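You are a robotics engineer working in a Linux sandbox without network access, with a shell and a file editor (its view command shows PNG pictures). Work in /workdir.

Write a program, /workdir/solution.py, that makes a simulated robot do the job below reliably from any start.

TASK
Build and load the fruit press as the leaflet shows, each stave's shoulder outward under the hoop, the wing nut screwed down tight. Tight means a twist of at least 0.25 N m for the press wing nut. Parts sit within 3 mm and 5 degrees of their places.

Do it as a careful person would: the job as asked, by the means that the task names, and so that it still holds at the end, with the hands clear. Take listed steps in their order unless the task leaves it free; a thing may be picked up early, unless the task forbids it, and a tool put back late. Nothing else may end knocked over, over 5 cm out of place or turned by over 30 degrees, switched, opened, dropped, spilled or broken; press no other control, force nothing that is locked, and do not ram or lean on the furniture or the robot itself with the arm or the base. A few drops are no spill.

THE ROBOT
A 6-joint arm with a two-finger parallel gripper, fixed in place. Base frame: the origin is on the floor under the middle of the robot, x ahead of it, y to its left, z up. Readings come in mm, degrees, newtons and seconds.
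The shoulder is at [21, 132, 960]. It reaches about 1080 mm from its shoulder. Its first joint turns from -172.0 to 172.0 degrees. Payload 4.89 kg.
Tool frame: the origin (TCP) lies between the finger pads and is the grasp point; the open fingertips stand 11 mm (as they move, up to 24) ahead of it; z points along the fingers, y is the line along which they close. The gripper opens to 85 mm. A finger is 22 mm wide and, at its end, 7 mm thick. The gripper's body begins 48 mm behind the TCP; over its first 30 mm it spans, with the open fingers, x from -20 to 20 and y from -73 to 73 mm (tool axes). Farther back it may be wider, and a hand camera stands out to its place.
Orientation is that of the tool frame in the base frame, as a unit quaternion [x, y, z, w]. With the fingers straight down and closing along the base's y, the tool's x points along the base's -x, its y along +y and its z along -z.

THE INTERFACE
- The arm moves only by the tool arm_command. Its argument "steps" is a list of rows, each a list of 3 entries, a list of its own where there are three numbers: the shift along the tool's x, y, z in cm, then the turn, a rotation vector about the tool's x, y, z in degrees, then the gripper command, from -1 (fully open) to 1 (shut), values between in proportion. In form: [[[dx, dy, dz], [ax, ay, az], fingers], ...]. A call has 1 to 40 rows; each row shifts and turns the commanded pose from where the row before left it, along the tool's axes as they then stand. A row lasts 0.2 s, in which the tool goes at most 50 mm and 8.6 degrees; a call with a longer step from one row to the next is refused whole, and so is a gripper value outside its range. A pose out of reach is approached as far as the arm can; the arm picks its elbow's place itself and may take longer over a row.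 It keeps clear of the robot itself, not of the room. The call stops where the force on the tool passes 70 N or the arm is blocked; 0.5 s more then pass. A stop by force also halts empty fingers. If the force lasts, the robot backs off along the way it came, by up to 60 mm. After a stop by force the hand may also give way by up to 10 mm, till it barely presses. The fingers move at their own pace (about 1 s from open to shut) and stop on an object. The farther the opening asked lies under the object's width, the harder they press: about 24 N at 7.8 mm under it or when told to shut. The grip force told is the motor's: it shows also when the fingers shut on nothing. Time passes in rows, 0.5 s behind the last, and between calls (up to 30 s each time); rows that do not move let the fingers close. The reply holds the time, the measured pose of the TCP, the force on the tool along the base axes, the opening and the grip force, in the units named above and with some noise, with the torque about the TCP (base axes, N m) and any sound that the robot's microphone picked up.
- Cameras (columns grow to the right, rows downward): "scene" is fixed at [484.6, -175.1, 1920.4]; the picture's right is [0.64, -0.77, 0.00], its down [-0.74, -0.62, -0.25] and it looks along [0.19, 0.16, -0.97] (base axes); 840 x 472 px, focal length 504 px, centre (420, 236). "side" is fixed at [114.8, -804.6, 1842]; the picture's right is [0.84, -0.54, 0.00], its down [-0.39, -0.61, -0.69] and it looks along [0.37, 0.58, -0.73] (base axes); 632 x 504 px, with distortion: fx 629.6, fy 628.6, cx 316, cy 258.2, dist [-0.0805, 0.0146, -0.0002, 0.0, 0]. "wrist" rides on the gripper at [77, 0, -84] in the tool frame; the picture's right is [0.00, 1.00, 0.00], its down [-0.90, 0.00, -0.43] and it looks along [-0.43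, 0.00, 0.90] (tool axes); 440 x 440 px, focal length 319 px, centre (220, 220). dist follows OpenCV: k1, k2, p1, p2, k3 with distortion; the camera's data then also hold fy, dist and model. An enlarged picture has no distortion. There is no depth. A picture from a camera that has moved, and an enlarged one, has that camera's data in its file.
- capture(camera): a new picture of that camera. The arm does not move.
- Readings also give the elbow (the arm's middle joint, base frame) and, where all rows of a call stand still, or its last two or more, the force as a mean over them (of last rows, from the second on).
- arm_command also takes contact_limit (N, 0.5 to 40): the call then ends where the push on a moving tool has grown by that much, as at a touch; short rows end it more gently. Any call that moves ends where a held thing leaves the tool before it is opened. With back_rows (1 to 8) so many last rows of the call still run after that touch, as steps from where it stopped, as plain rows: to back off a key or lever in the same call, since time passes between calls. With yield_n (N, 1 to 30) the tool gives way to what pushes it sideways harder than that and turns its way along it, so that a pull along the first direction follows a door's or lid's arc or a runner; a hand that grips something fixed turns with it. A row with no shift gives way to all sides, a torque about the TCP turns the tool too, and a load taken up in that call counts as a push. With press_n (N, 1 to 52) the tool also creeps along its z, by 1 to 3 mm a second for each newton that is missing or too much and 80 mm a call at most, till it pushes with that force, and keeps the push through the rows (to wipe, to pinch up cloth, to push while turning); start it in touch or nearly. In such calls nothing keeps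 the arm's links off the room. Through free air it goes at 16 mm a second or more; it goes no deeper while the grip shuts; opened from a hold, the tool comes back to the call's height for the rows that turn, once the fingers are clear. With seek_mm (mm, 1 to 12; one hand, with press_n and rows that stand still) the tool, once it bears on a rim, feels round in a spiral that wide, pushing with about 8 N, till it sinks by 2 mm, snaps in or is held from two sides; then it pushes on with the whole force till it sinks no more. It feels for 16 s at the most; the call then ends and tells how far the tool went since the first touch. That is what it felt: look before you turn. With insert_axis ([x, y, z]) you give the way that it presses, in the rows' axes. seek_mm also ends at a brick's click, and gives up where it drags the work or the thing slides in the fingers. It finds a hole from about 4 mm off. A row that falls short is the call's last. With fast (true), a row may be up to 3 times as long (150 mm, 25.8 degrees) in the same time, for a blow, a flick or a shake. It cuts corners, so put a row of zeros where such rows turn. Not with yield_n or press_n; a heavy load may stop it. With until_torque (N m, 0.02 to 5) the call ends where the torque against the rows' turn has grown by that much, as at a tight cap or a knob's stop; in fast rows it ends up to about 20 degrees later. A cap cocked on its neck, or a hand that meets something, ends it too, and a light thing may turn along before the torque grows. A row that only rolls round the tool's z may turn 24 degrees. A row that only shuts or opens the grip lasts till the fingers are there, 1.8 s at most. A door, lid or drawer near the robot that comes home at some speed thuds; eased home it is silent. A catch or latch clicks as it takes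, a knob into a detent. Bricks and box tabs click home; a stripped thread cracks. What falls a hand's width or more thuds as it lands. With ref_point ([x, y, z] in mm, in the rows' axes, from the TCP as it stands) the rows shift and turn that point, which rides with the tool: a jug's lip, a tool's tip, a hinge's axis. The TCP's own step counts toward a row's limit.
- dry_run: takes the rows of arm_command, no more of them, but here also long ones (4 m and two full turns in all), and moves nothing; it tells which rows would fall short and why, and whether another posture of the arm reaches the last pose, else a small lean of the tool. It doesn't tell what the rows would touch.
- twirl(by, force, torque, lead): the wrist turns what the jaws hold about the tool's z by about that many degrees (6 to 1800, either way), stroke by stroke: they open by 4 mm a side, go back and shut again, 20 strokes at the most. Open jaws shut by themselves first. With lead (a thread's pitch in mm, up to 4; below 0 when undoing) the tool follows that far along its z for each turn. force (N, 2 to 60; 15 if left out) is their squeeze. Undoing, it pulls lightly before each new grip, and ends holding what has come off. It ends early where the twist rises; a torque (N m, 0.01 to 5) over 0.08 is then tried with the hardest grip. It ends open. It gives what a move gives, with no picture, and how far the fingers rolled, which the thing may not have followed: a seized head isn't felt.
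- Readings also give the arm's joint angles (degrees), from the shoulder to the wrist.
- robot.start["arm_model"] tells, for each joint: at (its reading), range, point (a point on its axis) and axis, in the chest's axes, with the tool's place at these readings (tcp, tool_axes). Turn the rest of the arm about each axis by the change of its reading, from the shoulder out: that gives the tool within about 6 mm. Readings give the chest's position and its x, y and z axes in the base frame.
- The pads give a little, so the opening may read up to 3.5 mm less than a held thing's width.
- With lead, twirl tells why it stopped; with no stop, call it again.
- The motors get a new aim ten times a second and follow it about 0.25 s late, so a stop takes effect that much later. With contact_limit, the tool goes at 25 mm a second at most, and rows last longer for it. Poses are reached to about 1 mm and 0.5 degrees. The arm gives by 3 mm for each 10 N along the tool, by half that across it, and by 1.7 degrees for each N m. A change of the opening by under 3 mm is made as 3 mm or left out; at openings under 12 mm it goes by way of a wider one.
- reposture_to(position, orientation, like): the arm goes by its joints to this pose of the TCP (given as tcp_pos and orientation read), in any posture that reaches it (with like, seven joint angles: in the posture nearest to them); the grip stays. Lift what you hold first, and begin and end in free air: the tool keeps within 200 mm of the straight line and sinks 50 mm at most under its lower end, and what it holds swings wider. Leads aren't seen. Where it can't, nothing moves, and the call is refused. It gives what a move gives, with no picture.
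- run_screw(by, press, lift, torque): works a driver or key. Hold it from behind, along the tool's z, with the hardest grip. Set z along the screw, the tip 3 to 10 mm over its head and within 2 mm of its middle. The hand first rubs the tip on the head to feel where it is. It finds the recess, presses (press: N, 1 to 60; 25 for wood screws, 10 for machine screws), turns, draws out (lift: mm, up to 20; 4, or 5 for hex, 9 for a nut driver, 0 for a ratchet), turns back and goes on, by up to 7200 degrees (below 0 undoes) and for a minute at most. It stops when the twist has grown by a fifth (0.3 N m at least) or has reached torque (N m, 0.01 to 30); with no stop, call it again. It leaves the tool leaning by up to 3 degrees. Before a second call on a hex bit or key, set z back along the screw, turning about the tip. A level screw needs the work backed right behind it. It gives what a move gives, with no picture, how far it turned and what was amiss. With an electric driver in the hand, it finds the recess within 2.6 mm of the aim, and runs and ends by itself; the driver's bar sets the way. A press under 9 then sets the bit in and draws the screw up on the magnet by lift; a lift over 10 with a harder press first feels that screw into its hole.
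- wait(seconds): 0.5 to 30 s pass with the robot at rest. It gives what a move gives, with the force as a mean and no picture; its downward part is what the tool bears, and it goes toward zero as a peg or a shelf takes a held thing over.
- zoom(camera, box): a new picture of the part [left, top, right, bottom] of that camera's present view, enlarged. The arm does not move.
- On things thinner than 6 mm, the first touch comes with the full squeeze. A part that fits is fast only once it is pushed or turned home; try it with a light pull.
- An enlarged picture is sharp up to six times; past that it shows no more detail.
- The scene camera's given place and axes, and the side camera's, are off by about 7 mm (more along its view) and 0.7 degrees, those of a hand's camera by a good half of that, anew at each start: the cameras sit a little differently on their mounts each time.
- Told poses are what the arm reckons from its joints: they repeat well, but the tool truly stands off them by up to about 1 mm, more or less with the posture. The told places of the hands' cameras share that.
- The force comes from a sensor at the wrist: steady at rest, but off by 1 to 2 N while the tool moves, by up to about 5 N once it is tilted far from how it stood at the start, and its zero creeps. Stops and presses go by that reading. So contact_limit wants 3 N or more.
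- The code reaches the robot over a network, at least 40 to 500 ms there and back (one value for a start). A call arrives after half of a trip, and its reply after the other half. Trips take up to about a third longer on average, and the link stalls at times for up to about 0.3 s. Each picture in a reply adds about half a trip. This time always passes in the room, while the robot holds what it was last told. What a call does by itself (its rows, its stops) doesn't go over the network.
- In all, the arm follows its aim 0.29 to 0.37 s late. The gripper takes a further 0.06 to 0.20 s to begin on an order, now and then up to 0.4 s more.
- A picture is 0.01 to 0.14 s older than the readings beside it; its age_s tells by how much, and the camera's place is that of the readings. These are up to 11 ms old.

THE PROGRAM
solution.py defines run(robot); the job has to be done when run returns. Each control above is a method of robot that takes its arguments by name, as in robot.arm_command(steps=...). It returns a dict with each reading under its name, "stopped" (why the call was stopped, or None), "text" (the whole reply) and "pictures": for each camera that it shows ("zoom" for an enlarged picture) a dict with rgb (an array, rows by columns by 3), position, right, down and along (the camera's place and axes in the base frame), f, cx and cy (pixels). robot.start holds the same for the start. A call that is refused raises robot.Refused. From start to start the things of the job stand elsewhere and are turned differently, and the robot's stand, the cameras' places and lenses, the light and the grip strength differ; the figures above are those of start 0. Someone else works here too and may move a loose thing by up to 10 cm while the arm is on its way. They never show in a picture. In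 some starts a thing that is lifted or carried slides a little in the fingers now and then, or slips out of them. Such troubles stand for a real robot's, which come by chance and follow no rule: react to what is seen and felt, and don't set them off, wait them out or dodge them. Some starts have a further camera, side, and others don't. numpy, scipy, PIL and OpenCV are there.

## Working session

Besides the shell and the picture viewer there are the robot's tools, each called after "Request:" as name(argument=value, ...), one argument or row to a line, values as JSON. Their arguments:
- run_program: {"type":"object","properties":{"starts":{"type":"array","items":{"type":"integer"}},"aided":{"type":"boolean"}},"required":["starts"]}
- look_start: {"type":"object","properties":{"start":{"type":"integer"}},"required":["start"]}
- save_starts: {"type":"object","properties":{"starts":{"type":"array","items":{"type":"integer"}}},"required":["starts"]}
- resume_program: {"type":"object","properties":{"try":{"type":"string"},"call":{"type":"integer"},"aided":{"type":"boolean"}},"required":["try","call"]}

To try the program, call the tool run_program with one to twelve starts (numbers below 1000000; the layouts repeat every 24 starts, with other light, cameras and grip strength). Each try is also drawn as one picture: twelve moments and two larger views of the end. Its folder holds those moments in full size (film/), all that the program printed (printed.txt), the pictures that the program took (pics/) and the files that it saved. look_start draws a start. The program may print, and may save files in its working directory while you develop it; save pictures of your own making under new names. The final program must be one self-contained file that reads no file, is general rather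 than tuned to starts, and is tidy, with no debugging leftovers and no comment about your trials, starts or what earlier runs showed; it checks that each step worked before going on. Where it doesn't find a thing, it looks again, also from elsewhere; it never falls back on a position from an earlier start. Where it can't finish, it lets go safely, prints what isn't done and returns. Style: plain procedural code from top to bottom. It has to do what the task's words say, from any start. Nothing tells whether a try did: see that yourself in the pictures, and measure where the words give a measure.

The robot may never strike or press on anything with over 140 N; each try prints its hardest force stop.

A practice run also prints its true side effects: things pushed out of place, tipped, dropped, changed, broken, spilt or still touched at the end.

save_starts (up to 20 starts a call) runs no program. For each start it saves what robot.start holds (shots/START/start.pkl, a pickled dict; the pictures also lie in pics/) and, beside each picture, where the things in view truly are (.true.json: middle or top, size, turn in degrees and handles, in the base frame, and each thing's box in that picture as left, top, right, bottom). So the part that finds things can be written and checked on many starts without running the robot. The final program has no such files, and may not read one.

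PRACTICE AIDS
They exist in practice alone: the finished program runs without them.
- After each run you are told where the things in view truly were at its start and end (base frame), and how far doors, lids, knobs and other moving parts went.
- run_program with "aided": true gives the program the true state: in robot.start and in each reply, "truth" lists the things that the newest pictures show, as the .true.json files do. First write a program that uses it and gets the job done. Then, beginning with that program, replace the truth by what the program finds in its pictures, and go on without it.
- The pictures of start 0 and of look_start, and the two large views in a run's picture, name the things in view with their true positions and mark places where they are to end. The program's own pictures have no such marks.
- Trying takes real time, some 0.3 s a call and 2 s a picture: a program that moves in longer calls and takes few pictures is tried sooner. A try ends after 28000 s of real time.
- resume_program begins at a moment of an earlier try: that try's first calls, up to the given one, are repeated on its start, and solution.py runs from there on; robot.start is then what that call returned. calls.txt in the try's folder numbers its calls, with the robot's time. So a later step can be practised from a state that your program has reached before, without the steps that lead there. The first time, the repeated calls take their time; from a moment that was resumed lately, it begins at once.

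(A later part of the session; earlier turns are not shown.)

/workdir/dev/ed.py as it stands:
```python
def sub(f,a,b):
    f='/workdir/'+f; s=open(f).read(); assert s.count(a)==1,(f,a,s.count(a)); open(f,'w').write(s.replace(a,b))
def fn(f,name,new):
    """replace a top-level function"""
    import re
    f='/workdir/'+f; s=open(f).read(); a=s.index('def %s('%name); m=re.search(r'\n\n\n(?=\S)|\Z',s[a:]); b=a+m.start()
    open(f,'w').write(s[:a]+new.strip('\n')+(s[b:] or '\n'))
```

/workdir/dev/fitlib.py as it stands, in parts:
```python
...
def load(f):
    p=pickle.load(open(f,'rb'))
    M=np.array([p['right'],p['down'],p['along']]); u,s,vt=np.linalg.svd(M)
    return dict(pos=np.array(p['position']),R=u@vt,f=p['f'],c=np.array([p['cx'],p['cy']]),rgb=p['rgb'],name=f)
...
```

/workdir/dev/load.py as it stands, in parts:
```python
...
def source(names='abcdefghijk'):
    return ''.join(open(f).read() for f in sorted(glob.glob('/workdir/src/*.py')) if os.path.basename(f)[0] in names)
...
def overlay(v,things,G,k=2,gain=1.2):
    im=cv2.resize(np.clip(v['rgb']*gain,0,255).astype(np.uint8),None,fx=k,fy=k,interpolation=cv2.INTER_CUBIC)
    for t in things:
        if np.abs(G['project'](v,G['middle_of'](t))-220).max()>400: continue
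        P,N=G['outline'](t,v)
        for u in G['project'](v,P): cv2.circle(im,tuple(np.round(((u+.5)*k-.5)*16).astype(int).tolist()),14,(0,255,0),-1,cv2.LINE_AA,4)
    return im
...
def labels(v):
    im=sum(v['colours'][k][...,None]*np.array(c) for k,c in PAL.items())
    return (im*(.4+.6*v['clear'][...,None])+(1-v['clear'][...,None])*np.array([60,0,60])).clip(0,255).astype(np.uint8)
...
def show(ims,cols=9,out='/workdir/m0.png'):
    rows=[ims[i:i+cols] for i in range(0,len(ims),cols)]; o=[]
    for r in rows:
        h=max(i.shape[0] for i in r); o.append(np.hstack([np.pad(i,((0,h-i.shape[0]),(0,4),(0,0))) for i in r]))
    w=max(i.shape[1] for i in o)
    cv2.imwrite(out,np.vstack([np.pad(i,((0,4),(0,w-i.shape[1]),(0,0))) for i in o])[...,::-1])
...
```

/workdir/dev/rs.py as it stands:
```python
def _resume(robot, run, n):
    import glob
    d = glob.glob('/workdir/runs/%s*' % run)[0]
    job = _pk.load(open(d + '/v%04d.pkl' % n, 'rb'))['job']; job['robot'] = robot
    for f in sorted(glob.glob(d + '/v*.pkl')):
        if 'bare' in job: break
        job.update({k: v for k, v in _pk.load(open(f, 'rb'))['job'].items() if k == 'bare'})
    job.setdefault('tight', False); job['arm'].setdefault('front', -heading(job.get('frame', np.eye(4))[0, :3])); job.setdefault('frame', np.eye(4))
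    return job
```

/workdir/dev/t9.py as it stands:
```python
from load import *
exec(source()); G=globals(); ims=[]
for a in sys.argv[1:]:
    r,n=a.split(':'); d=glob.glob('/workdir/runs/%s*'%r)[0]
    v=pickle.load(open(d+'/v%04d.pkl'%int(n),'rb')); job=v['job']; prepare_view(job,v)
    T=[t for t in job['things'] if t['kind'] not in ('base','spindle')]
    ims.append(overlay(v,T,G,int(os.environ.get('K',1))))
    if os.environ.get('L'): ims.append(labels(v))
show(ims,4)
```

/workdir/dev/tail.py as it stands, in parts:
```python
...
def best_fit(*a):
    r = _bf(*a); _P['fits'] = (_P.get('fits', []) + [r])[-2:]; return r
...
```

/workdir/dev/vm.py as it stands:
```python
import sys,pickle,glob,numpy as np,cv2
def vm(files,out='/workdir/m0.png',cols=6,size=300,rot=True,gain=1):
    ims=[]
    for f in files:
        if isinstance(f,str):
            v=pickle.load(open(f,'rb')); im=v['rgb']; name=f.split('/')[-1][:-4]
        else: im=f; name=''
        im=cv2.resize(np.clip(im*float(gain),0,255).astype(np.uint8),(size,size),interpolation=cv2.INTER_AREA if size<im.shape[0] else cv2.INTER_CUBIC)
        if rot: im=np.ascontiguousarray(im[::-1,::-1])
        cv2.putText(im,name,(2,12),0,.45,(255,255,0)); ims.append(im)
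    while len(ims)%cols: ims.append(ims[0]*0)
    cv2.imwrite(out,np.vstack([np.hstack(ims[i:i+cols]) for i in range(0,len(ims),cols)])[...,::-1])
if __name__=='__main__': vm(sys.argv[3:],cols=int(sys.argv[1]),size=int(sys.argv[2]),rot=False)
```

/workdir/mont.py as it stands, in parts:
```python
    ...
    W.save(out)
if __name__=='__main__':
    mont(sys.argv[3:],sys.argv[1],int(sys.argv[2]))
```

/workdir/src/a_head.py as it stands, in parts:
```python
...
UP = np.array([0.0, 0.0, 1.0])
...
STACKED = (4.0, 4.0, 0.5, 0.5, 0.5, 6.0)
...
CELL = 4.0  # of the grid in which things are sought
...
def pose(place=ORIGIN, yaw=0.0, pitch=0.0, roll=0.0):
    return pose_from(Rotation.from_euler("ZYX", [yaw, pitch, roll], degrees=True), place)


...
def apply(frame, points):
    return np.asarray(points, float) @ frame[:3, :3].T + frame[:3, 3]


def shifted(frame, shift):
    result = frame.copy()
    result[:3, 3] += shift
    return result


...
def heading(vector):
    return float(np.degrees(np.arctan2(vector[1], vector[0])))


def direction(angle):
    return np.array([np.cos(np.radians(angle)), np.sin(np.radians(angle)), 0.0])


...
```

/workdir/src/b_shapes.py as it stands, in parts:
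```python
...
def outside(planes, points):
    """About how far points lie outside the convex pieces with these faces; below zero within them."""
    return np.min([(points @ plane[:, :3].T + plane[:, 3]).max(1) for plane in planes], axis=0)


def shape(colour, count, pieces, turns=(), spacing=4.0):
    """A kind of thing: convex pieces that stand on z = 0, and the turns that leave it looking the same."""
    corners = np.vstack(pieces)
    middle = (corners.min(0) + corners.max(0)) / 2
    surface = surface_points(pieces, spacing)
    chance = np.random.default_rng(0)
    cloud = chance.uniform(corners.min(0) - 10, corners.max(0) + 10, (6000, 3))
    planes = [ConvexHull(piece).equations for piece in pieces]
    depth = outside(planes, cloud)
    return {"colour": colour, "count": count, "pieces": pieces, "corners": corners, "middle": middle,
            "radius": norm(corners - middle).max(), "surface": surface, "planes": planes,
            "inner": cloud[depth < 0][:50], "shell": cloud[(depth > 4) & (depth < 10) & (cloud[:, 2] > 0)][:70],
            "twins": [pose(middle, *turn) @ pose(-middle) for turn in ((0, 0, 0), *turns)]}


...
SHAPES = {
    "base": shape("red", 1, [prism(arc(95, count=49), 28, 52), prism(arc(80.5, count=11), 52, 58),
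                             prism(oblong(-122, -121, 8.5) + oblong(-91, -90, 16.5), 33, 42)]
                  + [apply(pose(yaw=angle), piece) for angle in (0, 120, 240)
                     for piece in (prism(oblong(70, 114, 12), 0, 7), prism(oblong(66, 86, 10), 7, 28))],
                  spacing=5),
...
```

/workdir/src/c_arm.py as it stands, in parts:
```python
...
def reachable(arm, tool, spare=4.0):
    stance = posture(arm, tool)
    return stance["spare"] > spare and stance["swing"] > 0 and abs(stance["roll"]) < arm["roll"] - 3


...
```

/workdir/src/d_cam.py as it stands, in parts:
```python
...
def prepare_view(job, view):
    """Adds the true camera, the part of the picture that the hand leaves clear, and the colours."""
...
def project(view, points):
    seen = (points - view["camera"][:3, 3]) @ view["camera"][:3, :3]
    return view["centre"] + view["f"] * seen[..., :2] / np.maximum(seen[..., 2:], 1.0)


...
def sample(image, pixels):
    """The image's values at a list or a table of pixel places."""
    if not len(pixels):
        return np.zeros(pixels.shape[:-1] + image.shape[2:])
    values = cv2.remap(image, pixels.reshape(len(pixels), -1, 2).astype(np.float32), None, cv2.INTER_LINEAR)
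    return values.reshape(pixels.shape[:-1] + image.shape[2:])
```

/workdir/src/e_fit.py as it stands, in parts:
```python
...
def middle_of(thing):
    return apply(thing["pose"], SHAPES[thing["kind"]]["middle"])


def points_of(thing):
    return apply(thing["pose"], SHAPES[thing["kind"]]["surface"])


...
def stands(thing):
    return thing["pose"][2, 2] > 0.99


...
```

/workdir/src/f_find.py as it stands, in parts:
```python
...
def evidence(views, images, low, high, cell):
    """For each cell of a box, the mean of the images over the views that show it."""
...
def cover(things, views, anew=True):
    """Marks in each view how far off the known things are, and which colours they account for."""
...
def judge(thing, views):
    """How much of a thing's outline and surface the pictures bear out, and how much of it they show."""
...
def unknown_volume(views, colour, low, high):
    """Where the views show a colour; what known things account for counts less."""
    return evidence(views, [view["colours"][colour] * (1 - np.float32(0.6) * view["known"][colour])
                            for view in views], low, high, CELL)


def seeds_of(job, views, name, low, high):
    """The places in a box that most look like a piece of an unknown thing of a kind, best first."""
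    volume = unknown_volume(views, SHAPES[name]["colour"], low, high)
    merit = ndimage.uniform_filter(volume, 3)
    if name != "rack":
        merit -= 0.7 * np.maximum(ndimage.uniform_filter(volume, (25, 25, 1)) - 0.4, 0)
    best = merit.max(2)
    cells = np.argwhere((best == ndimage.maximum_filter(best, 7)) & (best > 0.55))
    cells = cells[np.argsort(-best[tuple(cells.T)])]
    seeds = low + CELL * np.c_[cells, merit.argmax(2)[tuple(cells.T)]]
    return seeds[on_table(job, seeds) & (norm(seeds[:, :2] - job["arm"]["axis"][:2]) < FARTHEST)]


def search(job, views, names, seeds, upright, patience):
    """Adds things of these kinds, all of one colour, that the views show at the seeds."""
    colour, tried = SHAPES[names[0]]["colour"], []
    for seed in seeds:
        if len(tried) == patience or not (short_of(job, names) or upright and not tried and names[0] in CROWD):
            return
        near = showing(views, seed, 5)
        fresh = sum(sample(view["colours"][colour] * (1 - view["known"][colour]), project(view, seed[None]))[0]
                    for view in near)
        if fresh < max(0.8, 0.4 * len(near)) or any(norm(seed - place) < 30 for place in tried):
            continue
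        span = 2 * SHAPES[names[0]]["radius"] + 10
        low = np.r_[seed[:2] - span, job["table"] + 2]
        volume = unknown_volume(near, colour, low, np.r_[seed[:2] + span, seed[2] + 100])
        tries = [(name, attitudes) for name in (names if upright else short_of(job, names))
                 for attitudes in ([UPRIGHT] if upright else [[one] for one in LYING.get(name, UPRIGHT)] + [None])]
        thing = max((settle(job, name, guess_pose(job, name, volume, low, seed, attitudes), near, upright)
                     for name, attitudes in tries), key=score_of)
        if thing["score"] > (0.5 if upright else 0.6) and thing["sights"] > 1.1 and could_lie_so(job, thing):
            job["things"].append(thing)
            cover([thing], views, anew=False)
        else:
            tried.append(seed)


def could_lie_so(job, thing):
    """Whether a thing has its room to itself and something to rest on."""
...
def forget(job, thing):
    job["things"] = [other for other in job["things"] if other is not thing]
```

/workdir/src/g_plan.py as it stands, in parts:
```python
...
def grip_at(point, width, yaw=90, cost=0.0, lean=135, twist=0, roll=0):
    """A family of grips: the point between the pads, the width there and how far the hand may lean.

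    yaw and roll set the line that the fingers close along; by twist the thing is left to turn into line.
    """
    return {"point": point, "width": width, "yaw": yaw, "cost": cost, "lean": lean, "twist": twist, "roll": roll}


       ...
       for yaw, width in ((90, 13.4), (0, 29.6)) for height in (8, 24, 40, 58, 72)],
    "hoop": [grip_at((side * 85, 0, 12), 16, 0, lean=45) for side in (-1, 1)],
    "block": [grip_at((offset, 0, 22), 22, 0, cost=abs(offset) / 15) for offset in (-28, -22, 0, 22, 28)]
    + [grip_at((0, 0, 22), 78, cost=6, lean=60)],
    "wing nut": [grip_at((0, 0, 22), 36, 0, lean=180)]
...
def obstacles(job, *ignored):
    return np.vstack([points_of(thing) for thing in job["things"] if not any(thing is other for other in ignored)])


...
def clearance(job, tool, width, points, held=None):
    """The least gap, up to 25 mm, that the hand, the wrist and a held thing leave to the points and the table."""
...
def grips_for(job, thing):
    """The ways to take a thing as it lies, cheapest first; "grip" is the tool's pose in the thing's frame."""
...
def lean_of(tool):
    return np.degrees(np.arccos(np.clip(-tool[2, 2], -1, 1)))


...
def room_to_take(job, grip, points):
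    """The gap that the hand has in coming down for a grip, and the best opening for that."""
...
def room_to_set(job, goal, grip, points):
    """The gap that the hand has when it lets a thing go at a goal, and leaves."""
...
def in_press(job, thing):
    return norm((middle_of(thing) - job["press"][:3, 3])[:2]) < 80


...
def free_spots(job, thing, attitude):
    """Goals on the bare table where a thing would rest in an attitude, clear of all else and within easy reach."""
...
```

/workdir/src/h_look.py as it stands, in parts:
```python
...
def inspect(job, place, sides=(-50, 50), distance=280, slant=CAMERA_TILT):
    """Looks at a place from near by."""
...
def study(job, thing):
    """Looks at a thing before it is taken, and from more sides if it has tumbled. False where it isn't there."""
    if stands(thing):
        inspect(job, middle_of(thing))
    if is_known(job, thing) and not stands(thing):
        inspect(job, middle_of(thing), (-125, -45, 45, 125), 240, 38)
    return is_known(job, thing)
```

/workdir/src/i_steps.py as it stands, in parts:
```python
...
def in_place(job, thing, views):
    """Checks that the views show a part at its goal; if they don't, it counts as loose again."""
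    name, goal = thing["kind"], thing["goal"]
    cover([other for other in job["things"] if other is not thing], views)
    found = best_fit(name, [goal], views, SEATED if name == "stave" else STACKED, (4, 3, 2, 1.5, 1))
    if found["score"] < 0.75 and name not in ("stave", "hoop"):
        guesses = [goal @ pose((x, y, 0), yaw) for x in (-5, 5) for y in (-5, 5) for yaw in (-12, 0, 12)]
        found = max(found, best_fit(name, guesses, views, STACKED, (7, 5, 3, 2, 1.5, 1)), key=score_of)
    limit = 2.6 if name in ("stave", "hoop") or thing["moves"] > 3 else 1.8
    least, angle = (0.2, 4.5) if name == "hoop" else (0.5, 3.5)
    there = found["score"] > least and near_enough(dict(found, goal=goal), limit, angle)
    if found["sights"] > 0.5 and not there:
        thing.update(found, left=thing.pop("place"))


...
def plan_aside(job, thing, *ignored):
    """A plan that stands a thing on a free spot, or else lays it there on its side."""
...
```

View /workdir/m0.png

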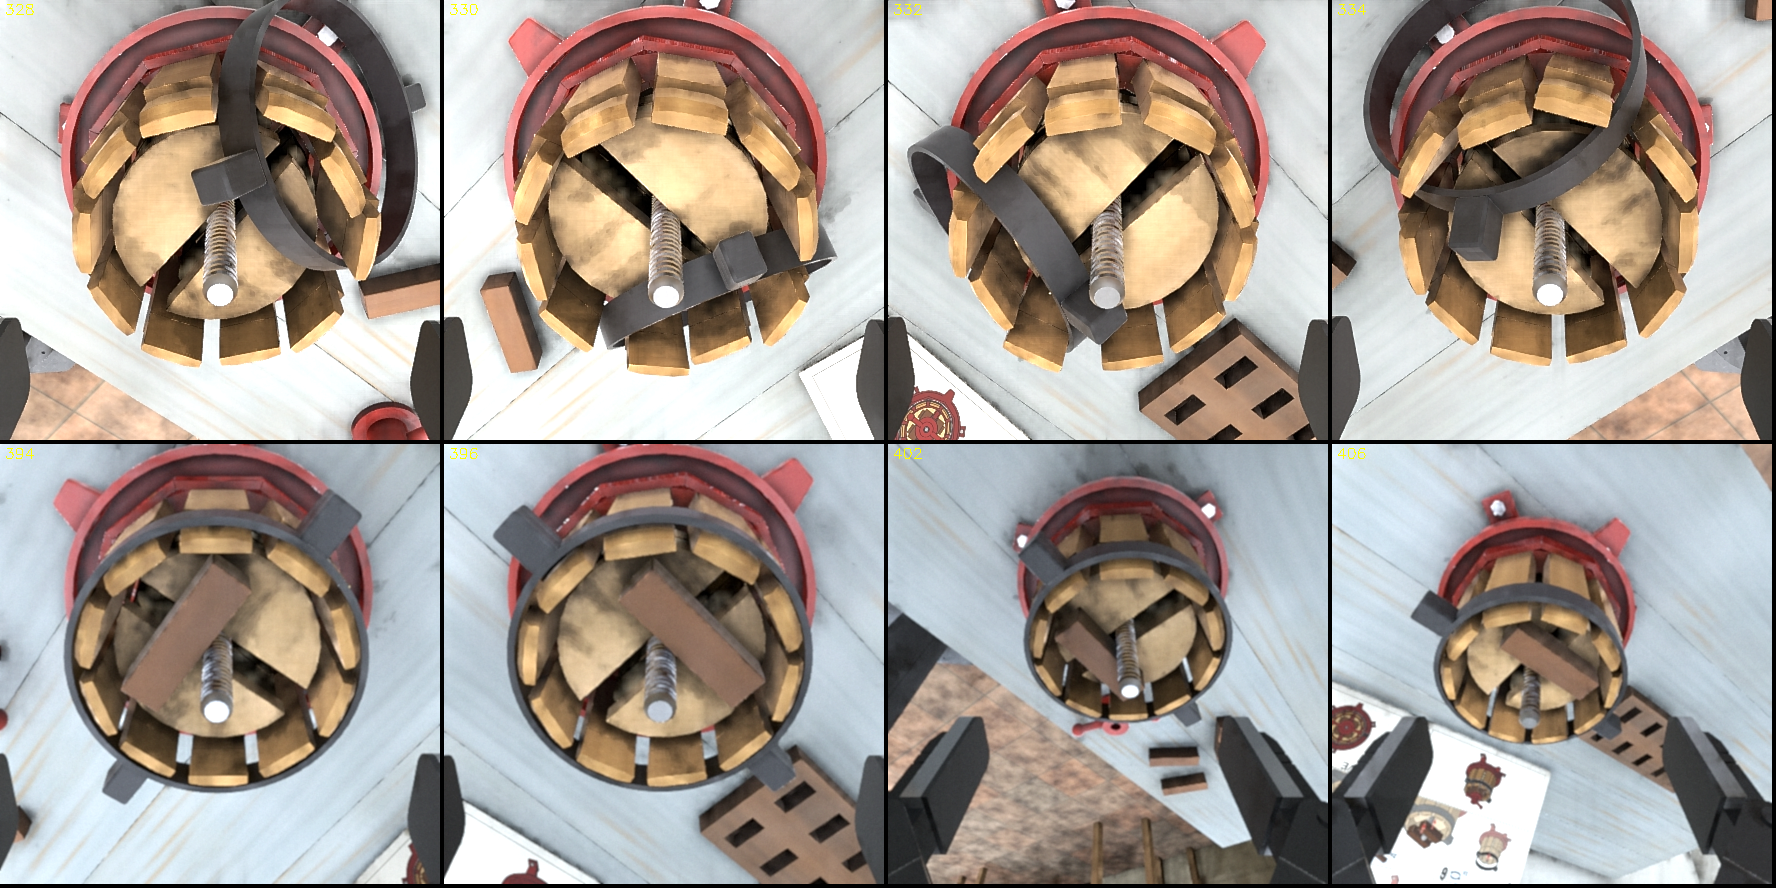

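```bash
cd /workdir/dev && cat > t24.py <<'EOF'
from load import *
exec(source()); G=globals(); exec(open('rs.py').read().replace('_pk','pickle'))
job=_resume(None,'048_start74',364)
h=[t for t in job['things'] if t['kind']=='hoop'][0]
pts=obstacles(job,h); spots=free_spots(job,h,pose()); print(len(spots), in_press(job,h))
for g in grips_for(job,h):
    print(g['grip'][:3,3].round(), round(lean_of(g['grip'])), 'lean',round(lean_of(g['tool'])), round(heading(g['tool'][:3,2])), g['tool'][:3,3].round(), np.round(room_to_take(job,g,pts),1), 'reach',reachable(job['arm'],shifted(g['tool'],30*UP)), {t['kind']:round(clearance(job,g['tool'],22,points_of(t)),1) for t in job['things'] if t is not h and clearance(job,g['tool'],22,points_of(t))<3}, max(room_to_set(job,s,g,pts) for s in spots))
EOF
python t24.py; K=2 python t9.py 048_start74:{354,358,360}
```

```text
32 True
[-95.   0.  22.] 45 lean 16 -142 [792.  22. 897.] [ 0. 38.] reach True {'spindle': np.float64(0.0), 'stave': np.float64(0.0)} 0.0
[-95.   0.  22.] 45 lean 16 -142 [792.  22. 897.] [ 0. 38.] reach True {'spindle': np.float64(0.0), 'stave': np.float64(0.0)} 0.0
[-92.   0.  24.] 30 lean 26 -176 [795.  20. 896.] [ 0. 38.] reach True {'stave': np.float64(0.0)} 0.0
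[76.  0. 25.] 30 lean 26 -176 [871. -63. 772.] [0. 0.] reach False {} 0.0
[-92.   0.  24.] 30 lean 26 -176 [795.  20. 896.] [ 0. 38.] reach True {'stave': np.float64(0.0)} 0.0
[76.  0. 25.] 30 lean 26 -176 [871. -63. 772.] [0. 0.] reach False {'stave': np.float64(-4.0)} 0.0
[-88.   0.  25.] 15 lean 38 169 [798.  18. 895.] [0. 0.] reach False {'stave': np.float64(0.9)} 0.0
[79.  0. 27.] 15 lean 38 169 [873. -65. 771.] [0. 0.] reach False {} 0.0
[-88.   0.  25.] 15 lean 38 169 [798.  18. 895.] [0. 0.] reach False {'stave': np.float64(0.9)} 0.0
[79.  0. 27.] 15 lean 38 169 [873. -65. 771.] [0. 0.] reach False {} 0.0
[-85.   0.  25.] 0 lean 52 162 [800.  16. 893.] [0. 0.] reach False {'stave': np.float64(0.0)} 25.0
[82.  0. 28.] 0 lean 52 162 [875. -66. 769.] [0. 0.] reach False {'leaflet': np.float64(-6.0)} 25.0
[-85.   0.  25.] 0 lean 52 162 [800.  16. 893.] [0. 0.] reach False {'stave': np.float64(0.0)} 25.0
[82.  0. 28.] 0 lean 52 162 [875. -66. 769.] [0. 0.] reach False {'base': np.float64(-13.3), 'spindle': np.float64(-13.3), 'leaflet': np.float64(-13.3), 'rack': np.float64(-13.3), 'block': np.float64(-13.3), 'wing nut': np.float64(-13.3), 'pulp bundle': np.float64(-13.3), 'board': np.float64(-13.3), 'stave': np.float64(-13.3)} 25.0
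```

View /workdir/m0.png

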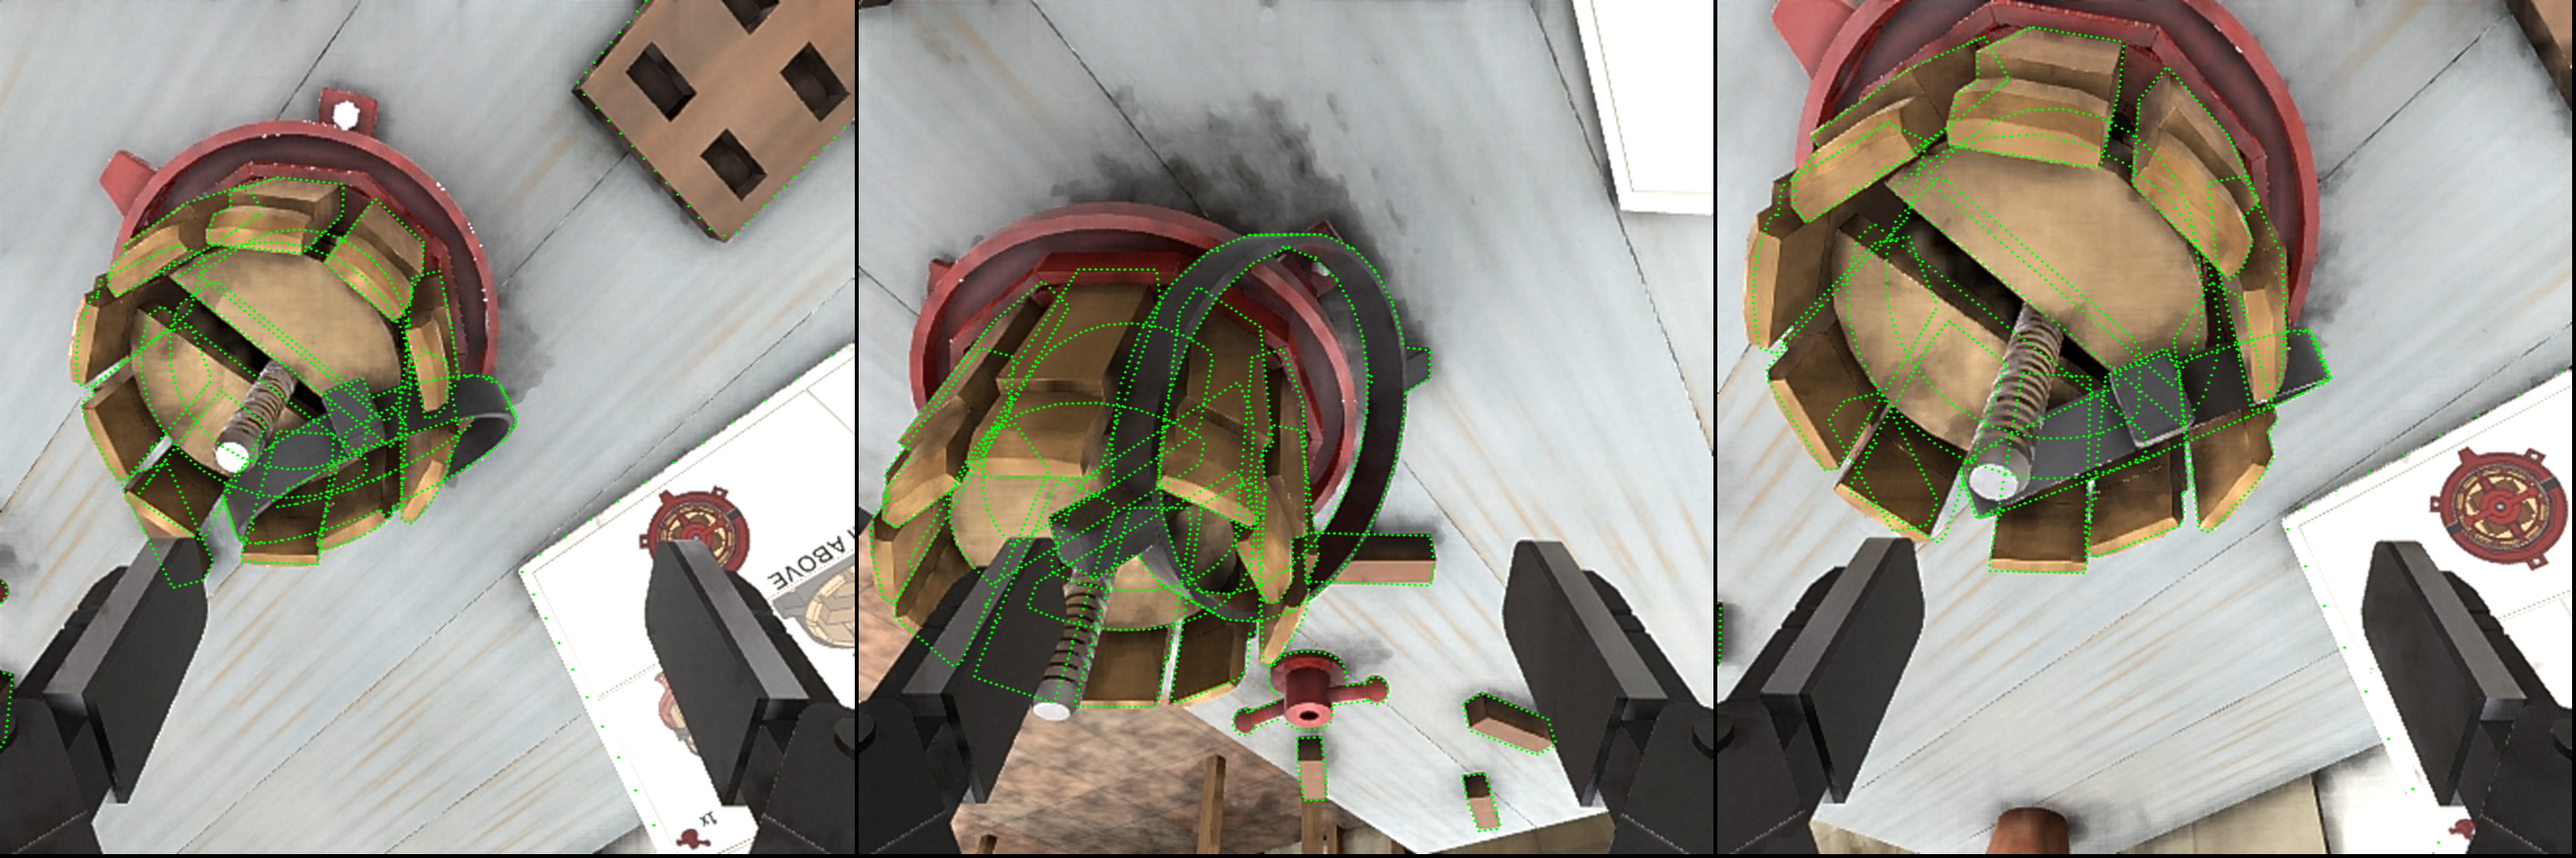

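```bash
cd /workdir/dev && cat > t25.py <<'EOF'
from load import *
exec(source()); G=globals(); exec(open('rs.py').read().replace('_pk','pickle'))
def V(run,ns):
    d=glob.glob('/workdir/runs/%s*'%run)[0]; o=[]
    for n in ns:
        v=pickle.load(open(d+'/v%04d.pkl'%n,'rb')); prepare_view(v['job'],v); o.append(v)
    return o
def E(T): return '%s%s' % (T[:3, 3].round(1), Rotation.from_matrix(T[:3, :3]).as_euler('ZYX', degrees=True).round(1))
if __name__=='__main__':
  job=_resume(None,'048_start72',398); b=[t for t in job['things'] if 'left' in t][0]; print(E(b['pose']))
  job2=_resume(None,'048_start72',402); print(E([t for t in job2['things'] if 'left' in t][0]['pose']))
  ims=[]
  for ns in ((398,400),(402,404,406,408)):
    vs=V('048_start72',ns); cover(job['things'],vs)
    for v in vs:
        t=dict(b); judge(t,[v]); print(v['n'],{k:round(float(t[k]),2) for k in ('score','fill','sights')})
        c=project(v,middle_of(b)).astype(int); crop=lambda im,k:im[max(0,(c[1]-70)*k):(c[1]+70)*k,max(0,(c[0]-70)*k):(c[0]+70)*k]
        ims+= [crop(overlay(v,[b],G,2),2),cv2.resize(crop(labels(v),1),None,fx=2,fy=2,interpolation=0)]
        print('   tint',np.median(sample(v['tints'],project(v,apply(b['pose'],SHAPES['block']['inner']))),axis=0)*[1,1,4])
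    f=best_fit('block',[b['pose']],vs,STACKED,(4,2,1.5,1)); print(E(f['pose']),f['score'],f['fill'])
  show(ims,6)
EOF
python t25.py
```

```text
[738.6 -48.3 858. ][90.1  0.2  1.4]
[743.7 -48.  862.3][ 94.1 -13.3 -16.5]
398 {'score': 0.65, 'fill': 0.96, 'sights': 1.0}
   tint [ 0.29 -0.2  -0.61]
400 {'score': 0.66, 'fill': 0.97, 'sights': 1.0}
   tint [ 0.31 -0.22 -0.6 ]
[738.4 -47.9 858.5][89.9  0.3  1.9] 0.6651197294256843 0.9739962
402 {'score': 0.42, 'fill': 0.77, 'sights': 1.0}
   tint [ 0.27 -0.16 -0.66]
404 {'score': 0.67, 'fill': 0.96, 'sights': 1.0}
   tint [ 0.3  -0.2  -0.58]
406 {'score': 0.65, 'fill': 0.95, 'sights': 1.0}
   tint [ 0.32 -0.23 -0.58]
408 {'score': 0.43, 'fill': 0.77, 'sights': 1.0}
   tint [ 0.29 -0.2  -0.59]
[739.2 -48.8 857.2][90.5  0.1  0.7] 0.6585943667801664 0.8715931
```

View /workdir/m0.png

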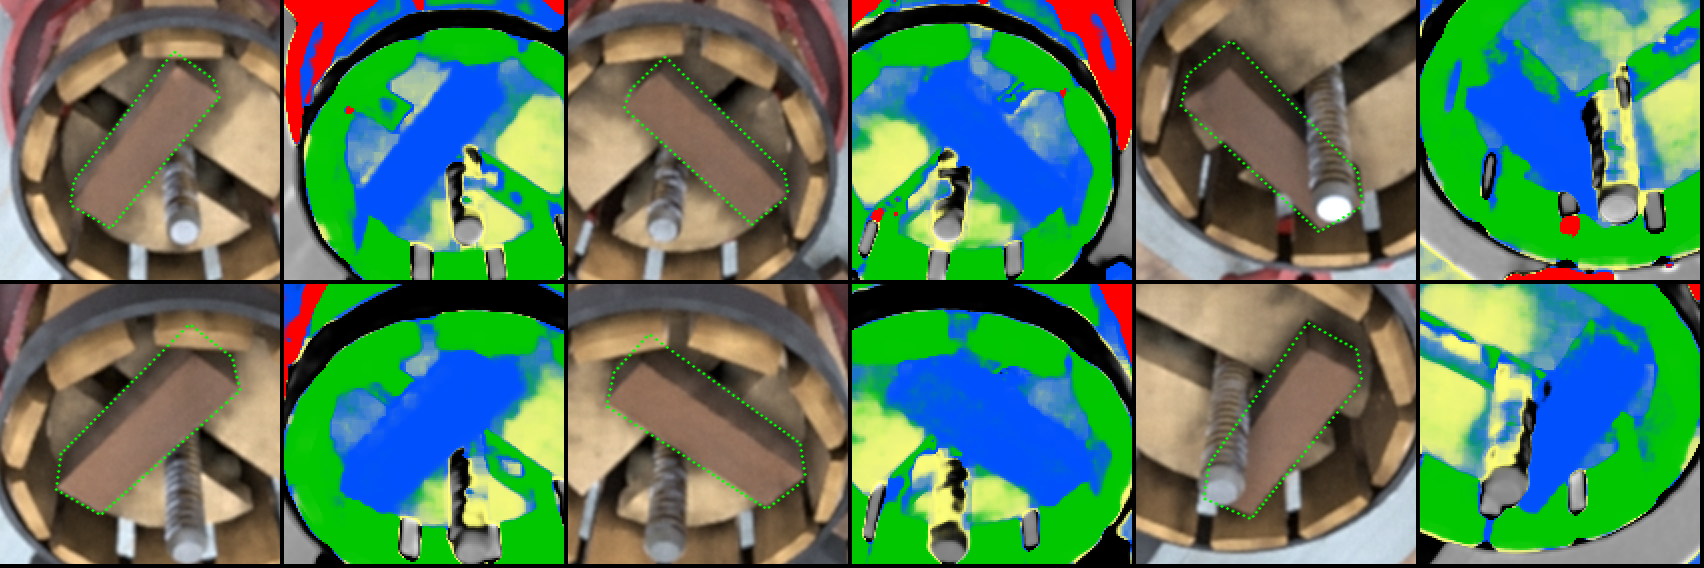

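```bash
cd /workdir/dev && cat > t26.py <<'EOF'
from t25 import *
import t25; G=t25.G
_s=G['settle']
def settle(job,name,*a):
    r=_s(job,name,*a); print('    settle',name,E(r['pose']),'%.2f f%.2f v%.1f'%(r['score'],r['fill'],r['sights']),could_lie_so(job,r)); return r
G['settle']=settle
for ns in ((394,396),(398,400),(402,404,406,408)):
    job=_resume(None,'048_start72',398); b=[t for t in job['things'] if 'left' in t][0]; forget(job,b)
    vs=V('048_start72',ns); cover(job['things'],vs); P=job['press'][:3,3]; low=np.r_[P[:2]-170,job['table']+2]
    seeds=seeds_of(job,vs,'block',low,low+(340,340,190)); print(ns,(seeds-P).round()[:6].tolist())
    vol=unknown_volume(vs,'brown',low,low+(340,340,190)); i=((middle_of(b)-low)/CELL).round().astype(int); print('  vol at block',vol[tuple(i)])
    search(job,vs,['block'],seeds,False,3)
EOF
python t26.py
```

```text
Traceback (most recent call last):
  File "/workdir/dev/t26.py", line 8, in <module>
    job=_resume(None,'048_start72',398); b=[t for t in job['things'] if 'left' in t][0]; forget(job,b)
        ^^^^^^^
NameError: name '_resume' is not defined
```

```bash
cd /workdir/dev && sed -i 's/_resume(/t25._resume(/' t26.py && python t26.py
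```

```text
(394, 396) [[-18.0, 6.0, 100.0], [-14.0, -22.0, 36.0], [2.0, 62.0, -40.0]]
  vol at block 0.99633294
    settle block [746.6 -39.2 762.7][27.5 26.9  7.1] 0.00 f0.00 v0.0 False
    settle block [742.9 -64.6 852. ][-83.8  40.1  12.7] 0.41 f0.94 v2.0 True
    settle block [760.7 -50.3 744. ][-105.9   -5.5  -26.7] 0.00 f0.00 v0.0 True
    settle block [751.9 -50.9 836.8][-72.5  57.2  48.3] 0.40 f0.96 v1.1 False
    settle block [767.2 -55.4 740.4][89.4 -0.  -0. ] 0.00 f0.00 v0.0 True
    settle block [761.  -40.4 797.5][139.1 -84.5 166. ] 0.00 f0.00 v0.0 False
(398, 400) [[-14.0, 10.0, 84.0], [-6.0, -18.0, 16.0], [-170.0, 2.0, 144.0], [-170.0, 42.0, 144.0], [22.0, 62.0, -40.0]]
  vol at block 0.99517727
    settle block [790.5 -30.7 724.5][39.4 -7.3 27.3] 0.00 f0.00 v0.0 True
    settle block [745.3 -45.4 835.9][-64.2  74.7  24.8] 0.49 f0.97 v1.0 False
    settle block [772.6 -54.  754.4][83.6  5.5 20.1] 0.00 f0.00 v0.0 False
    settle block [743.9 -46.7 840.2][-70.1  69.1  17.6] 0.40 f0.97 v1.6 False
    settle block [541.8 -54.  740.4][-116.6   -0.     0. ] 0.08 f0.53 v1.9 True
    settle block [596.1 -21.1 917.8][118.9  54.3 -26.9] 0.37 f0.85 v1.4 False
(402, 404, 406, 408) [[-18.0, -2.0, 56.0], [-170.0, 58.0, 116.0], [-170.0, -42.0, 84.0], [-66.0, -38.0, 152.0], [-110.0, -142.0, 88.0], [-130.0, -118.0, 88.0]]
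  vol at block 0.66792923
    settle block [776.9 -81.9 730.7][-64.8 -23.1  22.2] 0.00 f0.00 v0.0 True
    settle block [741.2 -38.7 838. ][179.2 -55.7 -76.8] 0.23 f0.95 v1.3 True
    settle block [547.8 -19.3 740.4][-132.8   -0.     0. ] 0.08 f0.49 v2.0 True
    settle block [582.4  11.3 874.2][-176.8   -3.2   10.4] 0.27 f0.70 v1.3 False
    settle block [538.2 -55.4 740.4][-67.8   0.    0. ] 0.09 f0.53 v2.0 True
    settle block [ 658.6 -113.8  895.4][-17.3 -34.   -1.1] 0.30 f0.83 v2.0 False
```

```bash
cd /workdir && python - <<'EOF'
import glob,re,numpy as np
n=0;takes=0
for d in sorted(glob.glob('runs/0[1-4]*')):
    try: L=open(d+'/log.txt').read().splitlines()
    except: continue
    if not any('calibrate' in l for l in L[:3]) or any('INJECT' in l for l in L): continue
    m=re.search(r'base \[ *([-\d.]+) +([-\d.]+)',L[0] if 'calibrate' in L[0] else ' '.join(L[:3])); 
    if not m: continue
    P=np.array([float(m[1]),float(m[2])]); kind=None; ev=[]; k=0
    for l in L:
        t=re.search(r'TAKE True (\w+)',l)
        if t: kind=t[1]; k+=1
        if 'left the tool' in l:
            p=re.search(r'\[([-\d.]+), ([-\d.]+), ([-\d.]+)\]',l); p=np.array([float(x) for x in p.groups()])
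            ev.append('%s r%d z%d'%(kind,np.hypot(*(p[:2]-P)),p[2]-740))
    n+=1; takes+=k; print(d[5:],k,'slid',sum('SLID' in l for l in L),ev)
print(n,takes)
EOF
```

```text
012_start25 20 slid 0 []
015_start24 4 slid 0 []
015_start26 30 slid 0 ['pulp r193 z188', 'board r485 z105', 'stave r435 z188', 'wing r294 z113']
015_start27 9 slid 0 ['stave r137 z228']
016_start24 28 slid 0 []
016_start27 22 slid 0 []
017_start26 7 slid 0 ['board r189 z48']
017_start29 7 slid 0 []
018_start26 14 slid 2 ['stave r204 z152']
018_start28 25 slid 9 []
018_start29 21 slid 1 []
021_start31 0 slid 0 []
031_start12 20 slid 0 []
031_start13 21 slid 2 ['block r170 z90']
031_start15 22 slid 0 []
034_start38 31 slid 0 ['pulp r394 z114']
036_start38 23 slid 2 ['stave r463 z179']
037_start49 22 slid 1 []
037_start50 26 slid 5 ['stave r170 z113', 'stave r416 z112', 'block r241 z44']
037_start51 29 slid 8 ['board r122 z116', 'stave r397 z149', 'stave r118 z175']
037_start52 20 slid 0 []
037_start53 28 slid 0 ['pulp r294 z192']
037_start54 21 slid 0 []
046_start55 21 slid 0 []
046_start56 20 slid 1 []
046_start57 25 slid 2 []
046_start58 22 slid 0 []
046_start59 21 slid 0 []
046_start60 21 slid 0 []
046_start61 24 slid 1 []
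046_start63 22 slid 0 []
048_start72 47 slid 5 ['block r217 z238', 'block r165 z108', 'block r223 z99', 'block r165 z104', 'block r210 z241']
048_start73 20 slid 0 []
048_start74 15 slid 3 ['hoop r61 z195']
048_start75 21 slid 0 []
048_start76 20 slid 0 []
048_start77 21 slid 7 []
048_start78 21 slid 0 []
048_start79 26 slid 5 ['stave r141 z168']
39 817
```

```bash
cd /workdir && python - <<'EOF'
import sys; sys.path.insert(0,'dev')
from ed import *
sub('src/g_plan.py','''    "hoop": [grip_at((side * 85, 0, 12), 16, 0, lean=45) for side in (-1, 1)],
''','''    "hoop": [grip_at((side * 85, 0, 12), 16, 0, lean=45) for side in (-1, 1)]
    + [grip_at(70.4 * direction(yaw) + 17 * UP, 4.6, yaw + 90, cost=7, lean=45) for yaw in range(0, 360, 15) if yaw % 180],
''')
sub('src/h_look.py','''    if stands(thing):
        inspect(job, middle_of(thing))
''','''    if stands(thing) and not (in_press(job, thing) and thing["score"] > 0.55):
        inspect(job, middle_of(thing))
''')
sub('src/i_steps.py','''    limit = 2.6 if name in ("stave", "hoop") or thing["moves"] > 3 else 1.8
''','''    limit = 2.6 if name in ("stave", "hoop") or thing["moves"] > 3 else 2.3 if name == "block" else 1.8
''')
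EOF
cd dev; cat > t24.py <<'EOF'
from load import *
exec(source()); G=globals(); exec(open('rs.py').read().replace('_pk','pickle'))
job=_resume(None,sys.argv[1],int(sys.argv[2]))
h=[t for t in job['things'] if t['kind']=='hoop'][0]
pts=obstacles(job,h); spots=free_spots(job,h,pose()); print(len(spots), in_press(job,h)); t0=time.time(); gs=grips_for(job,h); print(len(gs),time.time()-t0)
for g in gs:
    r=room_to_take(job,g,pts)
    if r[0]>0: print(g['grip'][:3,3].round(), round(lean_of(g['grip'])), 'lean',round(lean_of(g['tool'])), round(heading(g['tool'][:3,2])), g['tool'][:3,3].round(), np.round(r,1), round(max(room_to_set(job,s,g,pts) for s in spots),1))
p=plan_aside(job,h); print(p and (p['grip'][:3,3],p['total']))
EOF
python t24.py 048_start74 364
```

```text
32 True
126 0.040186166763305664
[-25.  66.  29.] 30 lean 23 167 [861.  41. 832.] [ 4.  13.6] 25.0
[ 12. -70.  29.] 30 lean 23 167 [811. -90. 840.] [ 1.6 10.6] 25.0
[-25.  66.  29.] 30 lean 23 167 [861.  41. 832.] [ 4.  13.6] 25.0
[ 29. -64.  29.] 30 lean 23 148 [821. -94. 825.] [ 6.8 18.6] 25.0
[ 29. -64.  29.] 30 lean 23 148 [821. -94. 825.] [ 6.8 18.6] 25.0
[ 9. 70. 26.] 45 lean 26 -136 [876.  29. 804.] [ 0.8 10.6] 0.1
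[ 9. 70. 26.] 45 lean 26 -136 [876.  29. 804.] [ 0.8 10.6] 25.0
[ 45. -55.  29.] 30 lean 28 134 [833. -94. 811.] [ 3.3 26.6] 25.0
[ 45. -55.  29.] 30 lean 28 134 [833. -94. 811.] [ 3.3 26.6] 25.0
[ 56. -43.  26.] 45 lean 31 99 [842. -90. 799.] [ 1.3 10.6] 0.1
[ 56. -43.  26.] 45 lean 31 99 [842. -90. 799.] [ 1.3 10.6] 25.0
[ 58. -41.  29.] 30 lean 34 126 [845. -89. 798.] [ 1.9 10.6] 25.0
[ 58. -41.  29.] 30 lean 34 126 [845. -89. 798.] [ 1.9 10.6] 25.0
(array([ 29.39, -64.32,  28.61]), np.float64(18.425219742919555))
```

```bash
cd /workdir && python - <<'EOF'
import sys; sys.path.insert(0,'dev')
from ed import *
sub('src/h_look.py','''    if stands(thing) and not (in_press(job, thing) and thing["score"] > 0.55):
''','''    if stands(thing):
''')
sub('src/g_plan.py','''    + [grip_at(70.4 * direction(yaw) + 17 * UP, 4.6, yaw + 90, cost=7, lean=45) for yaw in range(0, 360, 15) if yaw % 180],
''','''    + [grip_at(70.4 * direction(yaw) + 17 * UP, 4.6, yaw + 90, cost=7, lean=45)
       for yaw in range(0, 360, 15) if yaw % 180],
''')
sub('src/b_shapes.py','''    depth = outside(planes, cloud)
''','''    depth = outside(planes, cloud)
    grid = np.mgrid[tuple(map(slice, corners.min(0), corners.max(0), [0.8 * spacing] * 3))].reshape(3, -1).T
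''')
sub('src/b_shapes.py','''"surface": surface, "planes": planes,
''','''"surface": surface, "planes": planes,
            "core": grid[outside(planes, grid) < -1],
''')
F='src/f_find.py'
fn(F,'unknown_volume','''
def unknown_volume(job, views, colour, low, high):
    """Where the views show a colour; what known things account for counts less, and the room they take up against."""
    volume = evidence(views, [view["colours"][colour] * (1 - np.float32(0.6) * view["known"][colour])
                              for view in views], low, high, CELL)
    for thing in job["things"]:
        if thing["kind"] not in ("leaflet", "rack"):
            cells = np.round((apply(thing["pose"], SHAPES[thing["kind"]]["core"]) - low) / CELL).astype(int)
            volume[tuple(cells[np.all((cells >= 0) & (cells < volume.shape), axis=1)].T)] = -0.3
    return volume
''')
sub(F,'unknown_volume(views, SHAPES','unknown_volume(job, views, SHAPES')
sub(F,'unknown_volume(near,','unknown_volume(job, near,')
EOF
cd dev; sed -i 's/unknown_volume(vs/unknown_volume(job,vs/' t26.py; time python t26.py
```

```text
(394, 396) [[-18.0, 6.0, 100.0], [6.0, 10.0, -16.0], [2.0, 62.0, -40.0]]
  vol at block 0.99633294
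    settle block [749.5 -58.1 775.2][-87.2  11.4 -44.4] 0.00 f0.00 v0.0 False
    settle block [732.2 -41.6 849.4][68.4 61.6 82.8] 0.40 f0.96 v2.0 False
    settle block [767.2 -55.4 740.4][-90.6   0.    0. ] 0.00 f0.00 v0.0 True
    settle block [761.3 -54.3 729.8][ 85.9 -27.7  33.9] 0.00 f0.00 v0.0 True
    settle block [764.  -58.  777.8][-87.8   7.3  42.3] 0.00 f0.00 v0.0 False
    settle block [762.4 -42.9 744.2][72.7 24.9 23.8] 0.00 f0.00 v0.0 True
(398, 400) [[-14.0, 10.0, 84.0], [6.0, -6.0, -40.0], [26.0, -10.0, -32.0], [-170.0, 2.0, 144.0], [-170.0, 42.0, 144.0], [22.0, 62.0, -40.0]]
  vol at block 0.99517727
    settle block [776.8 -56.8 722.6][-45.4 -11.   -7.2] 0.00 f0.00 v0.0 True
    settle block [733.4 -52.7 840.8][-44.8  79.1 -39.7] 0.41 f0.96 v1.6 True
    settle block [774.7 -57.4 740.4][68.5 -0.   0. ] 0.00 f0.00 v0.0 True
    settle block [776.4 -56.8 740.4][-100.1   -0.    -0. ] 0.00 f0.00 v0.0 True
    settle block [541.8 -54.  740.4][-116.6   -0.     0. ] 0.08 f0.53 v1.9 True
    settle block [596.1 -21.1 917.8][118.9  54.3 -26.9] 0.37 f0.85 v1.4 False
(402, 404, 406, 408) [[-18.0, -2.0, 56.0], [-170.0, 58.0, 116.0], [-170.0, -42.0, 84.0], [-66.0, -38.0, 152.0], [-110.0, -142.0, 88.0], [18.0, 6.0, 28.0]]
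  vol at block 0.66792923
    settle block [763.  -81.7 740.4][-49.2   0.   -0. ] 0.00 f0.00 v0.2 True
    settle block [768.  -51.5 797.7][-2.1  7.  -4.2] 0.00 f0.00 v0.1 True
    settle block [547.8 -19.3 740.4][-132.8   -0.     0. ] 0.08 f0.49 v2.0 True
    settle block [582.4  11.3 874.2][-176.8   -3.2   10.4] 0.27 f0.70 v1.3 False
    settle block [549.1 -63.1 740.4][-56.8   0.    0. ] 0.06 f0.41 v2.0 True
    settle block [ 658.6 -113.8  895.4][-17.3 -34.   -1.1] 0.30 f0.83 v2.0 False
real	0m2.491s
user	0m3.820s
sys	0m0.234s
```

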